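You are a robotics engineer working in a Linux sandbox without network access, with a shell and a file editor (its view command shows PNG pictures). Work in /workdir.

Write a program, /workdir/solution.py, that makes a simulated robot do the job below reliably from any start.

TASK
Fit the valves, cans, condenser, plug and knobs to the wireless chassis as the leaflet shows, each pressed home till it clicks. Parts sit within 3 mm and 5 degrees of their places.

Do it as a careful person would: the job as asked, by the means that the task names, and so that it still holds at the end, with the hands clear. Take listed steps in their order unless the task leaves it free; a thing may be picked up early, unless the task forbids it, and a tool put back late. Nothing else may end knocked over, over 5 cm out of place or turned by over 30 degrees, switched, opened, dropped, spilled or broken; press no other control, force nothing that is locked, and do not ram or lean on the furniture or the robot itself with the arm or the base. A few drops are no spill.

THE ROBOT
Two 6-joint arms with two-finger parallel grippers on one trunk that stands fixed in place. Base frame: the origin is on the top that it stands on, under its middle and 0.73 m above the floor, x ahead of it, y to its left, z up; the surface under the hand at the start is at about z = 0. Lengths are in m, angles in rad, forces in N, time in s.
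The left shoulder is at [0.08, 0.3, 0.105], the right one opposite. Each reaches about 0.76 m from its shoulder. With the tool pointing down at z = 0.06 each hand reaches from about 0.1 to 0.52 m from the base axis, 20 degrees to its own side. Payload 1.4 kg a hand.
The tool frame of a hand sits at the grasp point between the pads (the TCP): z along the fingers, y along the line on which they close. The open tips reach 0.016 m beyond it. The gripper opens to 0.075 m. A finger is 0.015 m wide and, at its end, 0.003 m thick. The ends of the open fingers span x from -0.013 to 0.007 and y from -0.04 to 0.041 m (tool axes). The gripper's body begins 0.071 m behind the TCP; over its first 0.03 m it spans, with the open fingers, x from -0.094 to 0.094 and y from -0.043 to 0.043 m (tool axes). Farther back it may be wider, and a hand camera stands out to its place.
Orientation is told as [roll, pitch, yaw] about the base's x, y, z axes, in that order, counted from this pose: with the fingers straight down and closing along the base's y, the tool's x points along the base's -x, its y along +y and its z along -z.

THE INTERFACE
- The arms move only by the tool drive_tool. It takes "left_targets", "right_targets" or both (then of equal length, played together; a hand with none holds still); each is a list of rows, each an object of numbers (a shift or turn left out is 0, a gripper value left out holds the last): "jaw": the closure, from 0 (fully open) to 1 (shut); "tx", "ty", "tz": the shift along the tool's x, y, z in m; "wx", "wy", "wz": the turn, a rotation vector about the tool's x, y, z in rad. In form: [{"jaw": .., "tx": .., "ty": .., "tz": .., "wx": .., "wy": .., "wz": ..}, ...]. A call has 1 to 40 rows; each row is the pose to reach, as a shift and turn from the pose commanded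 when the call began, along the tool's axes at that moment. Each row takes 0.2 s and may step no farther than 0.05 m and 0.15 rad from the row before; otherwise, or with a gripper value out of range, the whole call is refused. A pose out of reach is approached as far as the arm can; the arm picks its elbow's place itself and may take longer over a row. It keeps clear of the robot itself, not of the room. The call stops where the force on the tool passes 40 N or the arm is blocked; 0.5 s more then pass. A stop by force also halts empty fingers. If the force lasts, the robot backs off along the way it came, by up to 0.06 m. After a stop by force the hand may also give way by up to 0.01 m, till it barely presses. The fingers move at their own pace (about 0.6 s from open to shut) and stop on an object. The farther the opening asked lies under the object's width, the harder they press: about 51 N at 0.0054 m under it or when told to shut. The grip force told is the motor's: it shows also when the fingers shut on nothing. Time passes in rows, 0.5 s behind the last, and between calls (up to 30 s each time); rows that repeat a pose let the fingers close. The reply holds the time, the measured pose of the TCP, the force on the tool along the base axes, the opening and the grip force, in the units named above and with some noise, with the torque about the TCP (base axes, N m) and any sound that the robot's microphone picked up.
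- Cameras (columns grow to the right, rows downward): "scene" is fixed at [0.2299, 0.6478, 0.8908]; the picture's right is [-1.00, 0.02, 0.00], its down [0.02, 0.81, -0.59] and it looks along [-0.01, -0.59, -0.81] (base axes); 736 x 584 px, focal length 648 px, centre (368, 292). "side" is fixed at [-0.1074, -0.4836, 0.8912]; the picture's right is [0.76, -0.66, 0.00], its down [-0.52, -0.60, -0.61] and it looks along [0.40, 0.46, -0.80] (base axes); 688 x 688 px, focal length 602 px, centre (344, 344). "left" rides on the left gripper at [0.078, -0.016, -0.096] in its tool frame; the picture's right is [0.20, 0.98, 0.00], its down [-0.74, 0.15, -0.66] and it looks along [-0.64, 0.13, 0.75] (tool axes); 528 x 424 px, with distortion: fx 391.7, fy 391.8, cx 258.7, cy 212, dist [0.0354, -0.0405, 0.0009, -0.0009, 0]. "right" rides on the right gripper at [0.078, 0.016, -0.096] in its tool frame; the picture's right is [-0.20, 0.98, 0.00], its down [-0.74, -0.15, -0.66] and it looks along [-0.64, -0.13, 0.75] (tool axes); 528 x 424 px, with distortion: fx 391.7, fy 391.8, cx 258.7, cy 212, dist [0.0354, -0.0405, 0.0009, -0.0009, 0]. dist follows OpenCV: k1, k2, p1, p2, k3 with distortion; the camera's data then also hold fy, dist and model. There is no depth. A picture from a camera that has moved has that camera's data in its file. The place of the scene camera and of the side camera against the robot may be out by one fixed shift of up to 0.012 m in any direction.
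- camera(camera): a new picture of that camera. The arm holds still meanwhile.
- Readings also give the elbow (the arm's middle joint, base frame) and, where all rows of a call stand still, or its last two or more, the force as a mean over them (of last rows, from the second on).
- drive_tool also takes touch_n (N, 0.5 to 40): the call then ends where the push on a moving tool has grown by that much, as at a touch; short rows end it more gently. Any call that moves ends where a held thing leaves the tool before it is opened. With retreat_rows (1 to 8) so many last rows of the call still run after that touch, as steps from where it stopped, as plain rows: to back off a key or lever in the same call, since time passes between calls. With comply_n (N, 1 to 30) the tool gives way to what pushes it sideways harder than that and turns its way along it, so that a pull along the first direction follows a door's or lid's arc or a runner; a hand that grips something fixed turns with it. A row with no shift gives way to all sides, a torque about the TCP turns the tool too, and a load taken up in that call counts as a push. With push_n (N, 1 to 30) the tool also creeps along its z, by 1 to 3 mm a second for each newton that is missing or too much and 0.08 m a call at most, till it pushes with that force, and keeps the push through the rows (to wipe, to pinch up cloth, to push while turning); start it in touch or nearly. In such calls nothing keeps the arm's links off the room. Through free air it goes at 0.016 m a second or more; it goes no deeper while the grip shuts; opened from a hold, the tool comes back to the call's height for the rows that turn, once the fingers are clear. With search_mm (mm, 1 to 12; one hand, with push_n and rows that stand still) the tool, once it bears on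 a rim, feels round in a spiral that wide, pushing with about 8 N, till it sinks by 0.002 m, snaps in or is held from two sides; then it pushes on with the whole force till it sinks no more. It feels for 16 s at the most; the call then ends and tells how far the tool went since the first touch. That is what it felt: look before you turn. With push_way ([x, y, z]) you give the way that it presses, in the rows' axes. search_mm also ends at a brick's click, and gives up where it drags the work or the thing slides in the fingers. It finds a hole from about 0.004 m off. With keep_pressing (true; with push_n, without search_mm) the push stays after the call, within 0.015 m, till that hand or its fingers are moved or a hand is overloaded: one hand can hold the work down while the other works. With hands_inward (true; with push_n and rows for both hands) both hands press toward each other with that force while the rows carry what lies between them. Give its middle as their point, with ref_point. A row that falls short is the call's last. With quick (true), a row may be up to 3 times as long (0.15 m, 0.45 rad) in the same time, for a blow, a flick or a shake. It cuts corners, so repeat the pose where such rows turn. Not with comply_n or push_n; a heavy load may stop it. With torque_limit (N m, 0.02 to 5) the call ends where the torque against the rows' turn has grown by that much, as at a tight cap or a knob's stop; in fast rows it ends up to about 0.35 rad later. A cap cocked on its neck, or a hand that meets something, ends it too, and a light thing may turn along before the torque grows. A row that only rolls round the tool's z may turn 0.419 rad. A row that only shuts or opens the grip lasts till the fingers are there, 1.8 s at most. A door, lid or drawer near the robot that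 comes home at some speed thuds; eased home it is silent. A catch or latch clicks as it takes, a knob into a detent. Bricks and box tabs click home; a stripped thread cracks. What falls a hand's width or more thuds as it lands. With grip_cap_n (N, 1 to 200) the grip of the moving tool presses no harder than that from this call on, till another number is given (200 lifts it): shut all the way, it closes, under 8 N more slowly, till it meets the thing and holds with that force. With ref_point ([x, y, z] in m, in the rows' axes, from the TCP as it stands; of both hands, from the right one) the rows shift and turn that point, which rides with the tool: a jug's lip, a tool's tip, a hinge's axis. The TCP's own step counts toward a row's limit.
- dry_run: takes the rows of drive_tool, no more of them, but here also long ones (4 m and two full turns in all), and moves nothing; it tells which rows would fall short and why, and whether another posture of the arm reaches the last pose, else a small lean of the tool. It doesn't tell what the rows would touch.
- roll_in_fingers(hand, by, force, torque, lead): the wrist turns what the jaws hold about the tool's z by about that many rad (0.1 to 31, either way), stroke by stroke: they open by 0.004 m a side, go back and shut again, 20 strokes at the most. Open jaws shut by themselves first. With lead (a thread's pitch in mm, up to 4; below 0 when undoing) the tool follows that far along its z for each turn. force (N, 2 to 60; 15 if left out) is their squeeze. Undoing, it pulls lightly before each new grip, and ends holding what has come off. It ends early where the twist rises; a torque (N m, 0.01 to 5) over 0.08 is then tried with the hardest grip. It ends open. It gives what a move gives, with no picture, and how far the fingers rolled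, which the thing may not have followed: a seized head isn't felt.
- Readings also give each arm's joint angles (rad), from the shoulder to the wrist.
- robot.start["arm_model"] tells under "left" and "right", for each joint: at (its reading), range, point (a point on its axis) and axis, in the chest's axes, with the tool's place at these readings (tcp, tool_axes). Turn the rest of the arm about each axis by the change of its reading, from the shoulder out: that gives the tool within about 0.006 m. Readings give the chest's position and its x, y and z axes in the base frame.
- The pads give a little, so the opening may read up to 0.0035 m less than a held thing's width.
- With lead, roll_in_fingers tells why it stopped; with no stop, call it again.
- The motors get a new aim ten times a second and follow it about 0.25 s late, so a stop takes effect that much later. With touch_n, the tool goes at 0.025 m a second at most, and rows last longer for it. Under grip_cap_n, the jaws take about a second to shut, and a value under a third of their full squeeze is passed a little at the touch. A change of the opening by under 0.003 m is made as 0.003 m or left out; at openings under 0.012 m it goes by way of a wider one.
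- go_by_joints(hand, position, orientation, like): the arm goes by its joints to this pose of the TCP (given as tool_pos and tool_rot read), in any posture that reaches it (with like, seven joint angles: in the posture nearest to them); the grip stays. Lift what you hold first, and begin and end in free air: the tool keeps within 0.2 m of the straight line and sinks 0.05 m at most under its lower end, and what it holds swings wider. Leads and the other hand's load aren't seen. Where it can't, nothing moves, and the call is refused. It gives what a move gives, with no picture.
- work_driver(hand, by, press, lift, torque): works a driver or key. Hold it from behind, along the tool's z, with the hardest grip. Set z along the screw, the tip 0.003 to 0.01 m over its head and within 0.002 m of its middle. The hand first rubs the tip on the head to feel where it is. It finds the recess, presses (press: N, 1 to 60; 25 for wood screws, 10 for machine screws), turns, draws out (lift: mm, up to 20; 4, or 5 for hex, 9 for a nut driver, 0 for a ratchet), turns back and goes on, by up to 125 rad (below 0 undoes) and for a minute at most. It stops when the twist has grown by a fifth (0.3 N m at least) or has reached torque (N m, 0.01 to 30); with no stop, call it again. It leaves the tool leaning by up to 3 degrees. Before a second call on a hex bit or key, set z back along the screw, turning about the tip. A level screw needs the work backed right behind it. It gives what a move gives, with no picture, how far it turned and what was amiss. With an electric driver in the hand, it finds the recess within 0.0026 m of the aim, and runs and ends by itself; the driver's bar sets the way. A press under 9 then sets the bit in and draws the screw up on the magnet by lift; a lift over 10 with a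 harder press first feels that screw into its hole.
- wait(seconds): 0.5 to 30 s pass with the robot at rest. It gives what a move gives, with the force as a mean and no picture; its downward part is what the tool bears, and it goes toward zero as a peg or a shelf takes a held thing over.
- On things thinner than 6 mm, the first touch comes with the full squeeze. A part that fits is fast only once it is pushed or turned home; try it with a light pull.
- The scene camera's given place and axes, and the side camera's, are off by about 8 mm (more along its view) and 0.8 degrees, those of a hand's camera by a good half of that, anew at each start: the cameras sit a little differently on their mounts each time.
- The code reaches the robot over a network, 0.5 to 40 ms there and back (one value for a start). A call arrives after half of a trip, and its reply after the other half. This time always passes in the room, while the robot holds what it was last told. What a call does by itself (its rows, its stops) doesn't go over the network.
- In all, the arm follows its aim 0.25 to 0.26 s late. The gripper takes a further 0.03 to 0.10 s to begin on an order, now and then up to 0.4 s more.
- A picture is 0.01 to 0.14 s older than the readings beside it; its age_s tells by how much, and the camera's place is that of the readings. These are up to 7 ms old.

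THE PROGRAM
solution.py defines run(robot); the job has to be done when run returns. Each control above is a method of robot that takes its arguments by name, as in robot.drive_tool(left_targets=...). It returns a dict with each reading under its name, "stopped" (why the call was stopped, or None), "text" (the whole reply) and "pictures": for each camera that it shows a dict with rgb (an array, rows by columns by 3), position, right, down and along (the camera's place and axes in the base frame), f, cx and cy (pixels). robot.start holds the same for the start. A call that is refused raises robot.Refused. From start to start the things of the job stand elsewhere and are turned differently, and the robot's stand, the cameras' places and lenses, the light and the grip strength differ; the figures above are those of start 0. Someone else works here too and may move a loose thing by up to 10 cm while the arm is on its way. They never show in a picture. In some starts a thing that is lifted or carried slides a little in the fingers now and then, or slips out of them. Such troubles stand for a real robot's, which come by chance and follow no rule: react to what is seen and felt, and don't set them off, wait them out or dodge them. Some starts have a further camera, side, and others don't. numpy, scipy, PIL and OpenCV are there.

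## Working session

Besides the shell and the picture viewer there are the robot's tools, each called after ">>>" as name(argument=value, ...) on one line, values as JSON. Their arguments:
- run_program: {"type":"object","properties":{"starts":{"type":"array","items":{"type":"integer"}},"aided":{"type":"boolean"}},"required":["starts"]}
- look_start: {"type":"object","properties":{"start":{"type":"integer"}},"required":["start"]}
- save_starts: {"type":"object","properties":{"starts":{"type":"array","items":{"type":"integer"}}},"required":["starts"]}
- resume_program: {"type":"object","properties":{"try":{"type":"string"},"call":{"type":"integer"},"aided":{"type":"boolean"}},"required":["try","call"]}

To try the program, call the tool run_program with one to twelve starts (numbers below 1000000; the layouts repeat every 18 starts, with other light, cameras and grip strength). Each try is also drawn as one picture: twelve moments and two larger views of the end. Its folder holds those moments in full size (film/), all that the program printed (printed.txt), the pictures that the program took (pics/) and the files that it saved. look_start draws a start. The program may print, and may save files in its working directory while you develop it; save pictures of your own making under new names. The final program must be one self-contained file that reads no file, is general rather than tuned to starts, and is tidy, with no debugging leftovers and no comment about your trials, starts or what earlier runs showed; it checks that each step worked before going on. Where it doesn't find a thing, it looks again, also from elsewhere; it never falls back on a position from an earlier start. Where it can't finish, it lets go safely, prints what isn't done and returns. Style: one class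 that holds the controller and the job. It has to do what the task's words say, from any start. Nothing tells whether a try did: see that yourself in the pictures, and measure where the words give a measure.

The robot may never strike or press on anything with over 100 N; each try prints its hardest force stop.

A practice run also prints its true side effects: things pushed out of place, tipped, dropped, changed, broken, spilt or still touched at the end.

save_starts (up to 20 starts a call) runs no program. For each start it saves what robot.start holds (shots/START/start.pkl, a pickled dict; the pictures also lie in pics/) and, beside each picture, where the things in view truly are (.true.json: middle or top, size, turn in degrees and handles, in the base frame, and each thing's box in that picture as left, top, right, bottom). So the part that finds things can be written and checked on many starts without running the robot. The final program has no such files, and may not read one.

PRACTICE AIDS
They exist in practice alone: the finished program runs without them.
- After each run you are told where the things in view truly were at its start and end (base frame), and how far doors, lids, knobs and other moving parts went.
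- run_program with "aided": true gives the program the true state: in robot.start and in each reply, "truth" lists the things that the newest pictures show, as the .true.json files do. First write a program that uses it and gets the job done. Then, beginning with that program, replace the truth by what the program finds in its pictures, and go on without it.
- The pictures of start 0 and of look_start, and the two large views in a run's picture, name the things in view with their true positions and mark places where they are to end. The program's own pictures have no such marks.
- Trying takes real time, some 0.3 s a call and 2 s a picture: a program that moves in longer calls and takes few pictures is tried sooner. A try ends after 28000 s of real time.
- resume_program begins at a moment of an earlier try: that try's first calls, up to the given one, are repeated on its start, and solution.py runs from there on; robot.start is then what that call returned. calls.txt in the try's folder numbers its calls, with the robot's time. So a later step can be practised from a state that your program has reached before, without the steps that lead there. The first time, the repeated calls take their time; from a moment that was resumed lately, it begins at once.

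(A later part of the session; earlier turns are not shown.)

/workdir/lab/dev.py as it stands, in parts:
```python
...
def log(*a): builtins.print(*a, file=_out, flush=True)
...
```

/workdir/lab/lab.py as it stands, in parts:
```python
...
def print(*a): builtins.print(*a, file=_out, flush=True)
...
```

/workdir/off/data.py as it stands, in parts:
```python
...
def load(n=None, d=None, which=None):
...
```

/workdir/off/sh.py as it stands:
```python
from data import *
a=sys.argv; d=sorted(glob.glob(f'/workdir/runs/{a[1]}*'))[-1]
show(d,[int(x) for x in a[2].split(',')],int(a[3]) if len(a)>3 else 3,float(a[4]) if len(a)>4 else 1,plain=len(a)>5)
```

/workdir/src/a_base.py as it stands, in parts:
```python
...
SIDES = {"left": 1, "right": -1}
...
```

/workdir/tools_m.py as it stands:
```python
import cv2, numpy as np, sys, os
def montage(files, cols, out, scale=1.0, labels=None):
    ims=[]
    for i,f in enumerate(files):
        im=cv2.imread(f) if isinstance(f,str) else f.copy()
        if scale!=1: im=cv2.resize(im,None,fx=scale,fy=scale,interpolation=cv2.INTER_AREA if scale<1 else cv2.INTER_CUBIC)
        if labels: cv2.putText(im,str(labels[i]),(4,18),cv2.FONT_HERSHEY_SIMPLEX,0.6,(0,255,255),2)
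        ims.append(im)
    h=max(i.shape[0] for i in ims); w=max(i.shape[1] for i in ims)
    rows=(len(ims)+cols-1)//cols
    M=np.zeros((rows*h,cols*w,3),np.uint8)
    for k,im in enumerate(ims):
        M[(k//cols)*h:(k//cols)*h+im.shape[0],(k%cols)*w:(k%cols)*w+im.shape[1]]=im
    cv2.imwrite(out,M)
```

```bash
cd /workdir; awk '$1>915 && $1<946' runs/024_start9/out.txt | grep -v "chassis off\|settle" | cut -c1-7,19-190 | head -50; echo; awk '$1>1170 && $1<1200' runs/024_start9/out.txt | cut -c1-7,19-190 | head -30;  echo; awk '$1>1750 && $1<1790' runs/024_start11/out.txt | grep -v "chassis off\|settle" | cut -c1-7,19-190 | head -40
```

```text
 915.7      nudge F 0.0 0+0-0+ went [-0.2 -0.7  0.1] z 51.9 [-3.7, 3.6, 1.2]
 916.8      nudge F 0.0 00+-+- went [ 0.2  0.9 -0. ] z 51.9 [3.9, -3.4, 5.7]
 918.0     nudge F 6 000000 went [-0.2 -0.3 -0.2] z 51.6 [1.6, -1.9, 6.6]
 918.0     see v117 grey valve rating 0.84 n 97 moved [0.1 0.1 0.1 mm | -0.4 3.0 0.2 deg] tilt 2.3 ('T', [-3, -7, 0], 4)
 918.0     part against seat [-5.1 0.8 10.3 mm | 2.5 0.2 0.3 deg] ('TRUE', [0.0, -5.0, 10.0], 4, 0.051, 344)
 918.0     see v117 grey valve rating 0.85 n 95 moved [-0.1 0.0 -0.1 mm | 0.0 0.9 -0.0 deg] tilt 3.2 ('T', [-3, -8, 0], 4)
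 918.0     see v117 grey valve rating 0.85 n 92 moved [-0.1 0.0 -0.1 mm | 0.0 0.3 -0.0 deg] tilt 3.5 ('T', [-3, -8, 0], 4)
 920.1     nudge F 0.0 000000 went [-0.1  0.3  0.3] z 52.0 [-4.0, 3.5, -2.8]
 921.6    see v118 grey valve rating 0.77 n 54 moved [0.1 0.0 0.1 mm | 0.7 4.2 -0.4 deg] tilt 4.4 ('T', [-1, -6, 0], 7)
 921.6    part against seat [-2.1 4.1 14.7 mm | 4.4 2.3 -0.5 deg] ('TRUE', [0.0, -1.0, 15.0], 7, 0.055, 344)
 921.6    LOWER left
 927.8     nudge F 0.0 0+000+ went [ 0.6  0.3 -2.5] z 53.5 [-2.4, 1.6, 0.6]
 928.9     nudge F 0.0 0+0-0- went [ 0.1 -0.6 -3.1] z 50.4 [-1.6, 2.2, 1.1]
 930.0     nudge F 0.0 0+00-+ went [-0.1 -0.3 -0.2] z 50.3 [-5.0, 4.5, 1.6]
 931.1     nudge F 0.0 0-+-+- went [-1.1 -0.2  0.2] z 50.4 [3.8, -3.6, 4.3]
 932.5    nudge F 6 000000 went [ 0.   0.3 -0.6] z 49.8 [1.6, -1.5, 6.2]
 932.5    SET_UPRIGHT left grey valve
 932.5     see v119 grey valve rating 0.71 n 28 moved [-0.0 0.1 -0.0 mm | -0.1 2.6 0.1 deg] tilt 1.4 ('T', [-3, -6, -1], 13)
 932.5     part against seat [0.8 1.3 8.8 mm | 1.5 -0.3 0.4 deg] ('TRUE', [2.0, 1.0, 9.0], 13, 0.048, 344)
 932.5     see v119 grey valve rating 0.70 n 28 moved [0.0 0.0 -0.2 mm | -0.6 0.9 -0.0 deg] tilt 1.1 ('T', [-4, -7, -1], 13)
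 932.5     STANCE grey valve held [0.0 0.0 8.6 mm | 1.0 0.6 0.0 deg] tilt 1.1 ('TRUE', [2.0, 1.0, 9.0], 13, 0.048, 344)
 932.5    PRESS left
 934.0     nudge F 11 000000 went [ 0.   0.9 -0.8] z 49.0 [1.6, -1.3, 10.7]
 935.3     nudge F 15 000000 went [-1.7  2.5 -1.5] z 47.5 [1.0, 0.0, 14.4]
 936.4     nudge F 18 000000 went [-0.6  0.9 -0.8] z 46.7 [0.0, 0.2, 18.4]
 937.5     nudge F 21 000000 went [-1.1  5.9 -4.1] z 42.7 [-0.3, 1.7, 19.5]
 938.6     nudge F 24 000000 went [-0.8  1.8 -2.5] z 40.3 [0.5, 0.9, 22.6]
 939.8     nudge F 27 000000 went [-0.7  0.5 -3.9] z 36.4 [1.3, -0.9, 25.0]
 940.9     nudge F 30 000000 went [-0.1  0.3 -0.9] z 35.5 [2.1, -1.2, 28.8]
 942.0     nudge F 33 000000 went [-0.2  0.2 -0.5] z 35.0 [1.2, 0.2, 32.6]
 944.7     nudge F 0.0 000000 went [ 3.  -4.7  9.8] z 44.7 [-1.1, 1.7, 1.6]
 944.7  TROUBLE Trouble("the grey valve didn't click") put_in:1867 < work_on:1912
 944.7  RECOVER

1170.5     see v146 fat glass valve rating 0.98 n 136 moved [0.2 1.2 0.1 mm | 0.3 -0.0 0.0 deg] tilt 91.9 ('T', [3, -6, 0], 92)
1175.0     settle [2.4 11.9 -6.2 mm | -1.1 0.1 -0.3 deg] -> [1.9 9.0 -4.3 mm | -0.5 0.2 0.0 deg] 4
1181.2     settle [2.0 9.4 -5.7 mm | -1.0 0.2 0.1 deg] -> [1.9 9.0 -5.4 mm | -0.8 0.3 0.2 deg] 4
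1181.2     see v147 fat glass valve rating 0.97 n 158 moved [-0.7 0.0 -0.7 mm | -0.1 -0.4 0.0 deg] tilt 91.5 ('T', [3, -7, 1], 92)
1185.7     settle [2.7 9.6 -5.5 mm | -0.8 -0.0 0.3 deg] -> [2.3 8.1 -4.8 mm | -0.8 -0.1 0.1 deg] 4
1191.9     settle [0.5 8.0 -3.2 mm | -0.4 0.1 0.2 deg] -> [1.8 7.1 -3.7 mm | -0.4 0.3 0.1 deg] 4
1195.8     settle [1.6 9.7 -6.0 mm | -1.5 0.1 -0.0 deg] -> [1.5 9.1 -5.8 mm | -1.4 0.2 0.0 deg] 2
1195.8  TROUBLE Trouble("the fingers didn't get round the fat glass valve") take:1694 < pick:1725 < work_on:1908
1195.8  RECOVER
1198.0   BACK_OUT left

1756.2     nudge F 0.0 0+00+0 went [ 0.   0.3 -3.1] z 60.1 [-0.5, -2.2, 0.3]
1757.4     nudge F 0.0 0+00+0 went [-0.9  0.2 -1.9] z 58.2 [-0.3, -1.4, 0.9]
1758.5     nudge F 0.0 0-+--+ went [ 1.4 -0.7 -6.6] z 51.6 [2.8, 7.0, 1.1]
1759.6     nudge F 0.0 0+00+0 went [-0.5 -0.2 -1.6] z 50.0 [-1.2, -2.5, 1.2]
1760.8     nudge F 0.0 0+0-+0 went [-0.1  0.3 -2.8] z 47.2 [0.0, -1.9, 2.6]
1761.9    nudge F 6 000000 went [ 0.5  0.  -0.2] z 47.0 [-1.2, -0.8, 4.5]
1761.9    SET_UPRIGHT right brown knob
1761.9     see v226 brown knob rating 0.95 n 44 moved [-0.0 -0.0 -0.0 mm | 0.3 0.5 -0.1 deg] tilt 2.1 ('T', [5, -1, -2], 2)
1761.9     part against seat [0.6 0.6 0.4 mm | -2.1 0.3 -0.1 deg] ('TRUE', [0.5, -0.4, 2.0], 2, 0.047, 347)
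1761.9     see v226 brown knob rating 0.95 n 47 moved [0.2 -0.0 0.6 mm | 0.2 0.4 0.0 deg] tilt 2.0 ('T', [4, -2, -1], 2)
1761.9     STANCE brown knob held [0.2 -0.0 1.0 mm | -1.9 0.7 -0.0 deg] tilt 2.0 ('TRUE', [0.5, -0.4, 2.0], 2, 0.047, 347)
1763.2     nudge F 6 0-+-00 went [-0.8 -1.3  0.6] z 47.0 [2.0, 5.9, 6.7]
1764.3     nudge F 6 00000- went [ 0.  -0.1 -0.3] z 46.7 [0.0, 3.7, 7.4]
1764.3     see v227 brown knob rating 0.00 n 1 moved [0.0 0.0 0.0 mm | 0.0 0.0 0.0 deg] tilt 0.8 ('T', [4, 0, -1], 0)
1764.3  TROUBLE Trouble("the brown knob isn't where it was") see_part:1536 < see_part:2008 < check_grip:1713 < see_seat:1774 < see_seat:2019 < set_upright:1818 < put_in:1861 < wor
1764.3  RECOVER
1766.8   BACK_OUT left
1767.5   BACK_OUT right
1769.5  WORK_ON brown knob
1769.5   plan brown knob right put cost 0.8 (9, 19) w 27.0 None
1769.5   PUT_IN brown knob brown knob
1771.8    see v228 brown knob rating 0.96 n 153 moved [0.6 0.2 -0.7 mm | -0.3 0.2 0.1 deg] tilt 0.7 ('T', [4, -1, 0], 1)
1771.8    part against seat [-0.9 -1.8 36.3 mm | 0.2 1.3 1.0 deg] ('TRUE', [1.6, 0.5, 36.0], 1, 0.081, 318)
1777.8    FEEL_RIM right brown knob
1777.8     see v229 brown knob rating 0.96 n 156 moved [0.2 0.1 -0.2 mm | -0.3 0.1 0.1 deg] tilt 0.8 ('T', [3, -1, 1], 1)
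1777.8     part against seat [1.1 0.1 19.8 mm | 0.2 0.1 -0.1 deg] ('TRUE', [-1.5, -0.2, 19.0], 1, 0.065, 317)
1777.8     LOWER right
1782.7      nudge F 0.0 0+000+ went [ 0.  -0.2 -2.2] z 61.5 [-1.1, -2.1, 1.3]
1783.8      nudge F 0.0 0+00+0 went [-0.4 -0.1 -1.9] z 59.6 [-1.2, -3.1, 2.6]
1785.0      nudge F 0.0 00+-00 went [ 0.2 -0.5  0. ] z 59.6 [3.6, 5.2, 6.9]
1786.1     nudge F 6 000000 went [ 0.1 -0.3 -0.4] z 59.1 [0.3, 0.6, 5.4]
1786.1     see v230 brown knob rating 0.97 n 155 moved [0.0 -0.0 -0.0 mm | -0.1 -0.0 0.0 deg] tilt 1.5 ('T', [5, -2, 0], 1)
1786.1     part against seat [-5.3 1.1 13.7 mm | -0.4 -0.0 0.0 deg] ('TRUE', [4.1, -3.9, 13.0], 1, 0.059, 317)
1786.1     see v230 brown knob rating 0.96 n 150 moved [-0.0 -0.0 -0.1 mm | 0.1 -0.0 0.0 deg] tilt 1.5 ('T', [5, -1, -1], 1)
1786.1     see v230 brown knob rating 0.96 n 151 moved [0.0 0.0 -0.0 mm | 0.0 0.0 0.0 deg] tilt 1.5 ('T', [5, -1, -1], 1)
1787.4     nudge F 0.0 000000 went [-0.4 -0.1  0.9] z 59.0 [-0.8, -3.2, -2.4]
1788.7    see v231 brown knob rating 0.95 n 153 moved [0.0 -0.0 -0.0 mm | -0.1 -0.2 0.0 deg] tilt 1.4 ('T', [5, -1, 0], 2)
1788.7    part against seat [1.2 -2.2 16.1 mm | -0.7 -0.3 -0.1 deg] ('TRUE', [0.8, 2.6, 16.0], 2, 0.062, 317)
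1788.7    LOWER right
```

```bash
cd /workdir/off; export OMP_NUM_THREADS=1; python3 sh.py 024_start9 116,117,118,119,146,147 3; cp ../tmp/m.png ../tmp/m1.png; python3 sh.py 024_start11 224,225,226,227,230 3;  cd ..; awk '$1>1150 && $1<1171' runs/024_start9/out.txt | cut -c1-7,19-190 | head -12; awk '$1>1195 && $1<1260' runs/024_start9/out.txt | cut -c1-7,19-190 | head -24
```

```text
1158.3    accept fat glass valve rating 0.93 [0.3404 0.2852 0.0302] tilt 92 votes 0.0 moved 5.1
1158.3   plan fat glass valve left pass cost 1.6 (-90, 12) w 25.8 (10, 57)
1158.3   PICK fat glass valve
1158.3    TAKE left fat glass valve
1167.4     jaws left 39.8 -> 40.0 0.1
1170.5     see v146 fat glass valve rating 0.98 n 136 moved [0.2 1.2 0.1 mm | 0.3 -0.0 0.0 deg] tilt 91.9 ('T', [3, -6, 0], 92)
1195.8     settle [1.6 9.7 -6.0 mm | -1.5 0.1 -0.0 deg] -> [1.5 9.1 -5.8 mm | -1.4 0.2 0.0 deg] 2
1195.8  TROUBLE Trouble("the fingers didn't get round the fat glass valve") take:1694 < pick:1725 < work_on:1908
1195.8  RECOVER
1198.0   BACK_OUT left
1201.1   BACK_OUT right
1201.1  WORK_ON fat glass valve
1201.1   INSPECT fat glass valve
1211.7    accept fat glass valve rating 0.93 [0.3409 0.284  0.0302] tilt 88 votes 0.0 moved 1.3
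1211.7   plan fat glass valve left pass cost 1.6 (90, 7) w 26.5 (10, 57)
1211.7   PICK fat glass valve
1211.7    TAKE left fat glass valve
1220.0     jaws left 38.5 -> 40.0 0.0
1222.2     see v151 fat glass valve rating 0.95 n 164 moved [-0.9 -0.4 -1.1 mm | 0.5 0.2 0.0 deg] tilt 88.6 ('T', [4, -8, 2], 90)
1222.2     settle [-0.4 -0.6 1.5 mm | -0.3 0.0 -0.6 deg] -> [-0.4 -0.6 1.5 mm | -0.3 0.0 -0.6 deg] 0
1228.2     settle [1.1 1.4 4.7 mm | -0.8 0.3 -0.1 deg] -> [0.5 0.4 2.3 mm | -0.8 0.3 0.1 deg] 4
1228.2     see v152 fat glass valve rating 0.96 n 162 moved [-0.7 -0.3 -0.4 mm | -0.0 0.0 0.0 deg] tilt 88.6 ('T', [4, -8, 3], 90)
1228.2     settle [0.7 0.8 2.8 mm | -0.7 0.2 0.2 deg] -> [0.7 0.8 2.8 mm | -0.7 0.2 0.2 deg] 0
1230.9     settle [0.4 1.5 4.2 mm | -0.8 0.3 -0.1 deg] -> [-0.3 0.5 -1.2 mm | 0.3 -0.2 -0.4 deg] 1
1234.6     settle [0.8 2.6 4.2 mm | -0.8 0.4 0.0 deg] -> [-0.1 0.5 2.0 mm | -0.6 0.2 0.1 deg] 2
1236.2     jaws left 0.0 -> 24.8 56.0
1238.5    BACK_OUT left
1238.5    see v153 fat glass valve rating 0.97 n 97 moved [-2.6 -0.9 0.2 mm | 0.0 0.5 0.1 deg] tilt 89.2 ('T', [4, -9, 3], 89)
1238.5   plan fat glass valve left pass cost 1.7 (90, 4) w 25.8 (10, 57)
1238.5   PASS_ON fat glass valve
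```

View /workdir/tmp/m1.png

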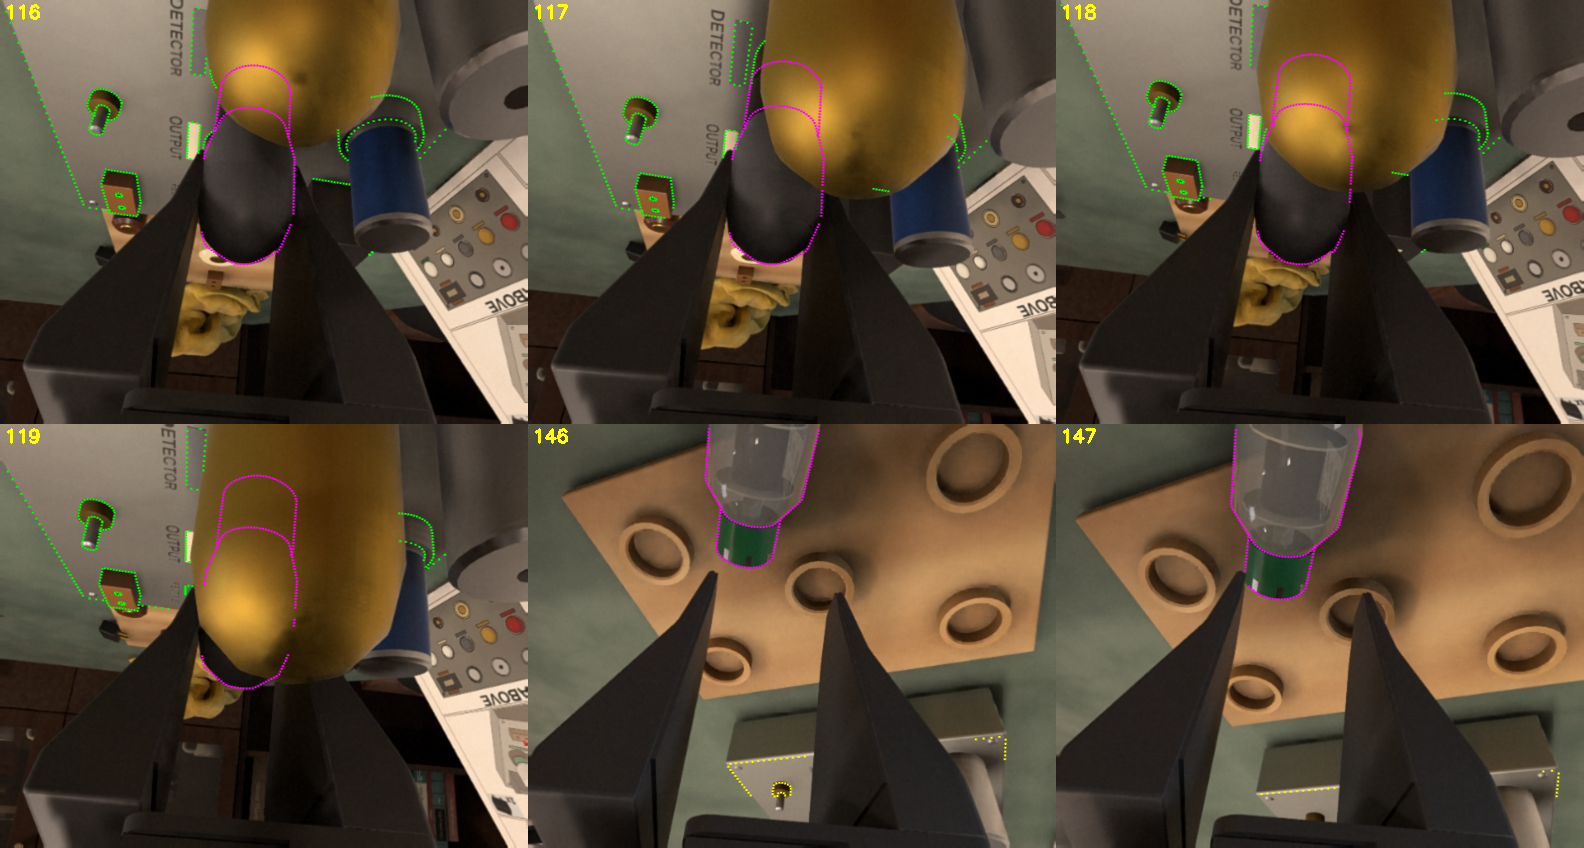

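View /workdir/tmp/m.png

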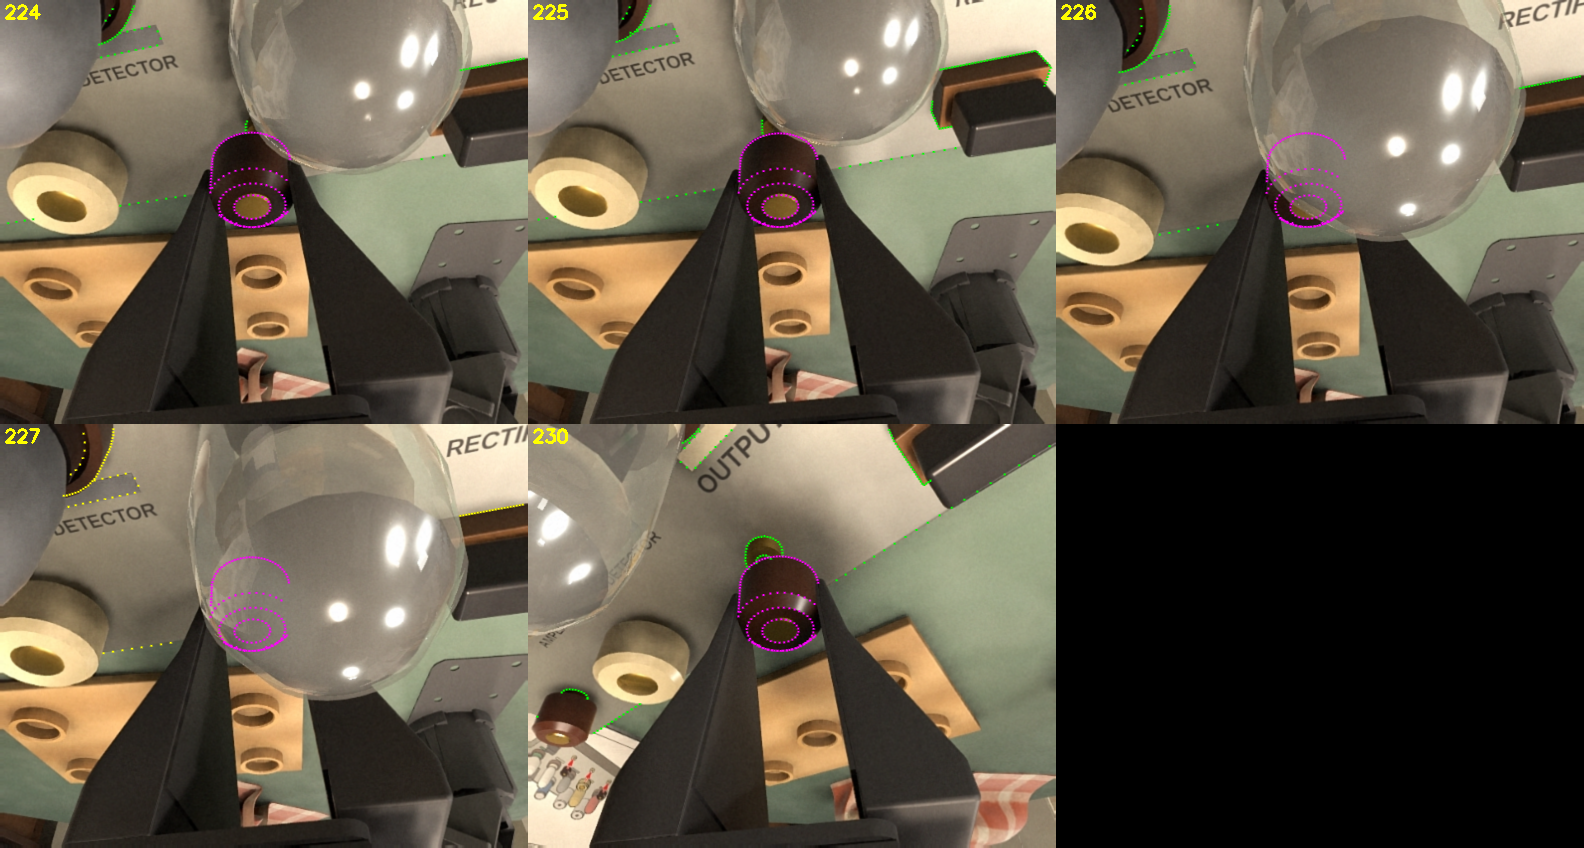

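```bash
cd /workdir/off; cat > lg.py <<'E'
from data import *
a=sys.argv; d=sorted(glob.glob(f'/workdir/runs/{a[1]}*'))[-1]; h=a[2]; t0,t1=float(a[3]),float(a[4])
L=pickle.load(open(d+'/log.pkl','rb'))
for i,(arms,r) in enumerate(L['log']):
    if t0<=r['time_s']<=t1:
        aim=L['log'][min(i+1,len(L['log'])-1)][0][h][0]; j=arms[h][1]
        print(i,r['time_s'],np.round(j,2),'lead',np.round(1000*(aim-j)).astype(int),r[h+'_tool_pos'],r[h+'_force'],r[h+'_opening'],r['stopped'] or '',r.get('heard') or '')
E
OMP_NUM_THREADS=1 python3 lg.py 024_start9 left 1160 1202; grep -n "^ *\(5[7-9][0-9]\|6[0-2][0-9]\) " ../runs/024_start9/calls.txt | head -3; sed -n 1,3p ../runs/024_start9/calls.txt | cut -c1-200
```

```text
527 1167.4 [ 0.02  0.03  1.84  1.31 -0.14  1.86] lead [16 -3 19  8 -3 18] [0.3425, 0.3254, 0.1103] [-2.9, -1.3, -1.8] 0.04  
528 1169.1 [-0.27  0.12  1.83  1.34  0.    1.83] lead [ -2 -11  56   4  18 -13] [0.337, 0.2668, 0.0929] [-0.3, 0.7, 0.9] 0.04  
529 1170.5 [-0.27  0.11  1.83  1.33  0.    1.83] lead [  7 -42  56 -12  17 -11] [0.3399, 0.2676, 0.0935] [4.5, -2.2, 1.8] 0.04  
530 1171.6 [-0.27  0.11  1.84  1.33  0.01  1.84] lead [  2 -40  52   0  17  11] [0.3374, 0.2677, 0.0919] [2.7, -1.2, 0.8] 0.04  
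531 1172.8 [-0.27  0.11  1.84  1.33  0.01  1.84] lead [  0 -41  53  -1   3   0] [0.3371, 0.2673, 0.0918] [4.3, -1.5, 1.7] 0.04  
532 1173.9 [-0.27  0.11  1.84  1.33  0.01  1.84] lead [  0 -41  53   0   0   0] [0.3371, 0.2673, 0.0918] [3.1, -1.5, 0.6] 0.04  
533 1175.0 [-0.27  0.11  1.84  1.33  0.    1.84] lead [  1 -41  53   0   0   1] [0.3369, 0.267, 0.0919] [4.0, -1.1, 0.4] 0.04  
534 1176.7 [-0.27  0.11  1.93  1.24  0.    1.84] lead [  2 -37  56 -16   2  -1] [0.335, 0.2687, 0.0713] [4.7, -2.3, 0.8] 0.04  
535 1177.8 [-0.27  0.11  1.93  1.24  0.01  1.84] lead [  2 -35  53   0  17   0] [0.3349, 0.269, 0.0714] [3.9, -0.7, 1.2] 0.04  
536 1178.9 [-0.27  0.11  1.93  1.24  0.01  1.83] lead [  1 -35  53   0   2 -15] [0.3346, 0.2685, 0.0713] [3.7, -1.6, 1.3] 0.04  
537 1180.0 [-0.27  0.11  1.93  1.24  0.01  1.83] lead [  2 -37  54  -1   0 -10] [0.3341, 0.2681, 0.0712] [2.0, -0.1, -0.4] 0.04  
538 1181.2 [-0.27  0.11  1.93  1.24  0.01  1.84] lead [  1 -37  53   0  17   9] [0.3346, 0.2682, 0.0712] [3.0, 0.2, 0.3] 0.04  
539 1182.3 [-0.28  0.11  1.93  1.24  0.01  1.83] lead [  0 -38  53   1   1 -16] [0.334, 0.2674, 0.0713] [5.3, 0.4, 0.0] 0.04  
540 1183.4 [-0.28  0.11  1.93  1.24  0.01  1.83] lead [  0 -39  54   0   0 -16] [0.3339, 0.2675, 0.0713] [3.9, -0.4, -0.4] 0.04  
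541 1184.6 [-0.28  0.11  1.93  1.24  0.01  1.83] lead [  0 -40  54   0   0 -15] [0.3338, 0.2674, 0.0713] [3.9, -0.4, 1.2] 0.04  
542 1185.7 [-0.28  0.11  1.93  1.24  0.01  1.83] lead [  0 -39  52   1   0 -12] [0.3332, 0.2677, 0.0712] [4.2, -1.2, 0.8] 0.04  
543 1187.4 [-0.29  0.13  2.01  1.15  0.01  1.82] lead [ -1  -6  55 -19  18 -11] [0.3296, 0.2672, 0.0478] [-0.1, 0.8, 2.6] 0.04  
544 1188.5 [-0.28  0.12  2.01  1.15  0.01  1.82] lead [  7 -38  46   2   2  -1] [0.3296, 0.2699, 0.0482] [3.8, -0.7, -0.6] 0.04  
545 1189.6 [-0.28  0.12  2.01  1.15  0.01  1.82] lead [  2 -39  48   0   0   0] [0.3295, 0.2693, 0.0482] [2.4, -0.9, -0.4] 0.04  
546 1190.7 [-0.28  0.12  2.01  1.15  0.01  1.82] lead [  1 -40  49   0   0   1] [0.3296, 0.269, 0.0482] [3.5, -0.5, -0.2] 0.04  
547 1191.9 [-0.28  0.12  2.01  1.15  0.02  1.82] lead [  1 -39  49  -1  15  -1] [0.3297, 0.2697, 0.0485] [2.8, -0.8, -0.1] 0.04  
548 1193.6 [-0.28  0.12  2.04  1.1   0.01  1.82] lead [  4 -34  54 -11  -8   2] [0.3308, 0.268, 0.0403] [3.0, -0.4, 0.4] 0.04  
549 1194.7 [-0.28  0.12  2.04  1.11  0.01  1.82] lead [  0 -34  55  -4  20  -2] [0.33, 0.269, 0.0405] [2.7, -0.2, 0.7] 0.04  
550 1195.8 [-0.28  0.12  2.04  1.11  0.01  1.82] lead [  1 -33  53   1  20   0] [0.3299, 0.2687, 0.0404] [3.5, -1.0, 0.9] 0.04  
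551 1197.3 [-0.28  0.12  2.04  1.11  0.01  1.82] lead [0 0 0 0 0 0] [0.3298, 0.2687, 0.0403] [4.2, -1.7, 0.1] 0.04  
552 1198.0 [-0.28  0.12  2.04  1.11  0.01  1.82] lead [ 0 -1  0  0  0  1] [0.3299, 0.2687, 0.0402] [0.5, 0.6, 1.3] 0.04  
553 1200.3 [-0.28  0.08  1.86  1.31  0.01  1.82] lead [  1 -19 -16   7   0   5] [0.3363, 0.2678, 0.0943] [0.1, -0.7, -3.1] 0.04  
554 1201.1 [-0.28  0.08  1.86  1.31  0.01  1.82] lead [  2 -19 -17   6   0   6] [0.3356, 0.2678, 0.0943] [-0.2, 1.2, -2.9] 0.04  
570:570 1010.0 s drive_tool
571:571 1010.0 s camera
572:572 1014.6 s drive_tool
1 0.8 s go_by_joints
2 2.5 s drive_tool
3 3.2 s go_by_joints
```

```bash
cd /workdir/off; OMP_NUM_THREADS=1 python3 lg.py 024_start9 left 1138 1170; ls ../runs/024_start9; cat > lg2.py <<'E'
from data import *
for d in sorted(glob.glob(f'/workdir/runs/{sys.argv[1]}*')):
    L=pickle.load(open(d+'/log.pkl','rb'))['log']
    for h in SIDES:
        run=0
        for i,(arms,r) in enumerate(L[:-1]):
            aim=L[i+1][0][h][0]
            if aim is None or arms[h][0] is None or np.allclose(aim,arms[h][0]): continue
            lead=aim-arms[h][1]
            odd=(np.abs(lead)>np.array([20,32,32,35,35,30])*1e-3).any() and abs(r[h+'_force'][2])<5
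            run=run+1 if odd else 0
            if run==3: print(d[-7:],h,i,r['time_s'],np.round(arms[h][1],2),np.round(1000*lead).astype(int),r[h+'_force'])
E
OMP_NUM_THREADS=1 python3 lg2.py 02[1-4]
```

```text
519 1138.1 [ 0.44 -0.3   1.35  1.28  0.01 -0.01] lead [ 17 -15  15  10   2  18] [0.3039, 0.4167, 0.3333] [0.2, -0.1, 0.4] 0.0437  
520 1139.6 [ 0.44 -0.3   1.35  1.28  0.01 -0.01] lead [ 17 -15  15  10   2  17] [0.3038, 0.4167, 0.3333] [-0.1, 0.2, -0.4] 0.0437  
521 1142.5 [ 0.44 -0.3   1.35  1.28  0.01 -0.01] lead [ 17 -15  15  10   2  17] [0.3038, 0.4167, 0.3333] [0.9, -0.3, 0.2] 0.0437  
522 1145.9 [ 0.44 -0.3   1.35  1.28  0.01 -0.01] lead [ 17 -15  15  10   2  17] [0.3038, 0.4167, 0.3333] [0.0, -0.6, 0.9] 0.0437  
523 1149.4 [ 0.16  0.07  1.93  1.14 -0.11 -1.19] lead [  8 -11  49 -10  -7  -8] [0.3367, 0.2856, 0.0875] [-0.6, 1.7, 2.4] 0.0437  
524 1154.0 [-0.06 -0.06  1.99  1.07 -0.03  0.53] lead [  2 -41  45  -5  22  44] [0.3098, 0.3025, 0.0934] [3.6, 0.2, 2.3] 0.0437  
525 1155.3 [-0.09 -0.08  2.01  1.06 -0.02  0.76] lead [  4 -39  45  -4  16  21] [0.3157, 0.3058, 0.0959] [5.2, -0.1, 0.8] 0.0437  
526 1158.3 [ 0.02  0.03  1.84  1.31 -0.14  1.85] lead [17 -3 18  9 -4 26] [0.3418, 0.3254, 0.1098] [-5.4, -1.9, -2.3] 0.0437  
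527 1167.4 [ 0.02  0.03  1.84  1.31 -0.14  1.86] lead [16 -3 19  8 -3 18] [0.3425, 0.3254, 0.1103] [-2.9, -1.3, -1.8] 0.04  
528 1169.1 [-0.27  0.12  1.83  1.34  0.    1.83] lead [ -2 -11  56   4  18 -13] [0.337, 0.2668, 0.0929] [-0.3, 0.7, 0.9] 0.04  
calls.txt
film
film.png
log.pkl
out.txt
pics
printed.txt
solution.py
start12 left 148 415.7 [-0.96  0.99  0.86  0.7  -0.08 -1.05] [  1  35 -14   9  10   6] [-6.8, 10.3, 0.9]
_start2 right 76 284.5 [-0.07 -0.23  2.17  0.99  0.02  0.64] [ 11   8 -17  11 -11 -36] [-3.8, -0.3, -2.1]
start12 right 52 184.1 [ 0.02 -0.94  2.31  1.38 -0.61 -1.8 ] [ 23   3  16  18 -27   8] [1.0, -0.8, 2.7]
_start0 left 601 1316.4 [-1.27 -0.49  2.36  0.39  1.15 -1.09] [ -2   1 -42   0   2  -4] [0.8, 1.1, -3.7]
_start0 left 628 1356.5 [-1.06  0.61  1.16  1.1  -0.19  0.47] [  0  20 -46   5 -21  -1] [-4.4, 6.3, -0.2]
_start0 left 642 1372.9 [-1.06  0.6   1.19  1.05 -0.21  0.48] [  1  -3 -40  11 -22   0] [1.9, -3.5, 0.8]
start14 left 370 888.2 [-0.41  0.45  1.61  1.06  0.06  0.27] [ -3 -39  30   0  -7   2] [4.4, -2.1, -0.8]
start14 left 443 1030.3 [ 0.17  0.42  1.48  1.23 -0.11  1.57] [ 13 -55  47   0  23  13] [3.6, -0.4, 0.7]
start14 left 523 1181.6 [-0.17  0.04  1.84  1.23 -0.13  1.43] [-11 -43  40   0  20 -17] [4.2, 0.4, 1.9]
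start14 left 536 1197.7 [-0.19  0.06  1.89  1.16 -0.11  1.4 ] [  0 -48  42   0   0   0] [4.4, -1.7, 1.2]
start14 left 542 1205.3 [-0.22  0.12  1.99  1.02 -0.11  1.38] [ -9 -16  47  -4  14 -15] [0.4, 0.5, 3.5]
start14 left 549 1218.2 [-1.13 -0.01  1.82  1.22 -0.08  1.34] [-32 -21  20  -3  16 -19] [2.6, -3.7, 2.3]
start14 left 569 1242.8 [-1.15  0.04  1.87  1.15 -0.08  1.32] [-31  10   9  11   0 -36] [-1.9, 4.3, 0.0]
start14 left 579 1255.3 [-1.15  0.02  1.88  1.15 -0.08  1.32] [-31  -2  -3   1   0 -36] [-0.9, 3.4, -2.2]
start14 left 589 1267.7 [-1.15  0.02  1.88  1.15 -0.1   1.35] [-26 -27  -2  -1 -12 -14] [1.0, 1.4, -1.1]
start14 left 630 1353.0 [-1.19 -0.19  2.38 -0.55  0.43 -0.8 ] [-34 -29 -12  38  40   6] [0.8, 0.5, -3.4]
start14 left 634 1357.8 [-1.18 -0.19  2.42 -0.57  0.41 -0.82] [-30  -5  -3  32  35 -17] [-0.1, 2.6, 0.3]
start14 left 638 1362.8 [-1.16 -0.11  2.34 -0.57  0.38 -0.8 ] [-30  -3  -2   0  34 -16] [0.3, 3.5, -0.9]
start14 left 647 1373.5 [-1.14 -0.02  2.25 -0.54  0.38 -0.81] [-26  -2  -1  25  30 -13] [-0.5, 3.5, -0.7]
start14 left 657 1394.0 [-0.84 -0.31  2.05  0.95  0.27 -0.39] [-27  -9  17  44   9 -54] [0.0, -0.4, 1.6]
start14 left 678 1419.6 [-0.94 -0.26  2.18  0.96  0.27 -0.79] [-34 -29  22  15   3 -38] [1.8, -2.4, 2.1]
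start14 left 690 1434.0 [-0.94 -0.26  2.17  0.96  0.27 -0.8 ] [-36 -30   0  37   6 -37] [0.0, -0.9, -1.1]
start14 left 700 1446.0 [-0.94 -0.25  2.17  0.96  0.27 -0.8 ] [-33 -33  26  13   3 -36] [2.2, -3.1, 1.7]
start14 left 712 1460.4 [-0.94 -0.27  2.18  0.96  0.27 -0.8 ] [-37 -28  -1  39   3 -39] [0.8, -0.1, -1.6]
start14 left 829 1650.0 [-0.3   0.32  1.78  0.63 -0.68  1.  ] [ -7   3  25  38  54 -14] [3.3, -1.0, 3.4]
start16 left 377 900.0 [-0.64  0.47  1.09  1.11 -0.56 -1.14] [  6 -17 -36  27 -18  15] [-1.1, 0.0, -3.5]
_start9 left 525 1155.3 [-0.09 -0.08  2.01  1.06 -0.02  0.76] [  4 -39  45  -4  16  21] [5.2, -0.1, 0.8]
_start9 left 530 1171.6 [-0.27  0.11  1.84  1.33  0.01  1.84] [  2 -40  52   0  17  11] [2.7, -1.2, 0.8]
_start9 left 684 1435.6 [-1.1   0.64  1.18  0.88 -0.22  0.42] [-2 35 19 45 11 -1] [-1.2, 0.2, 4.3]
_start9 right 213 603.6 [ 1.05  0.07  2.37 -0.78 -0.77  1.76] [  1  16  14 -48  -4  13] [1.1, -0.4, 2.0]
```

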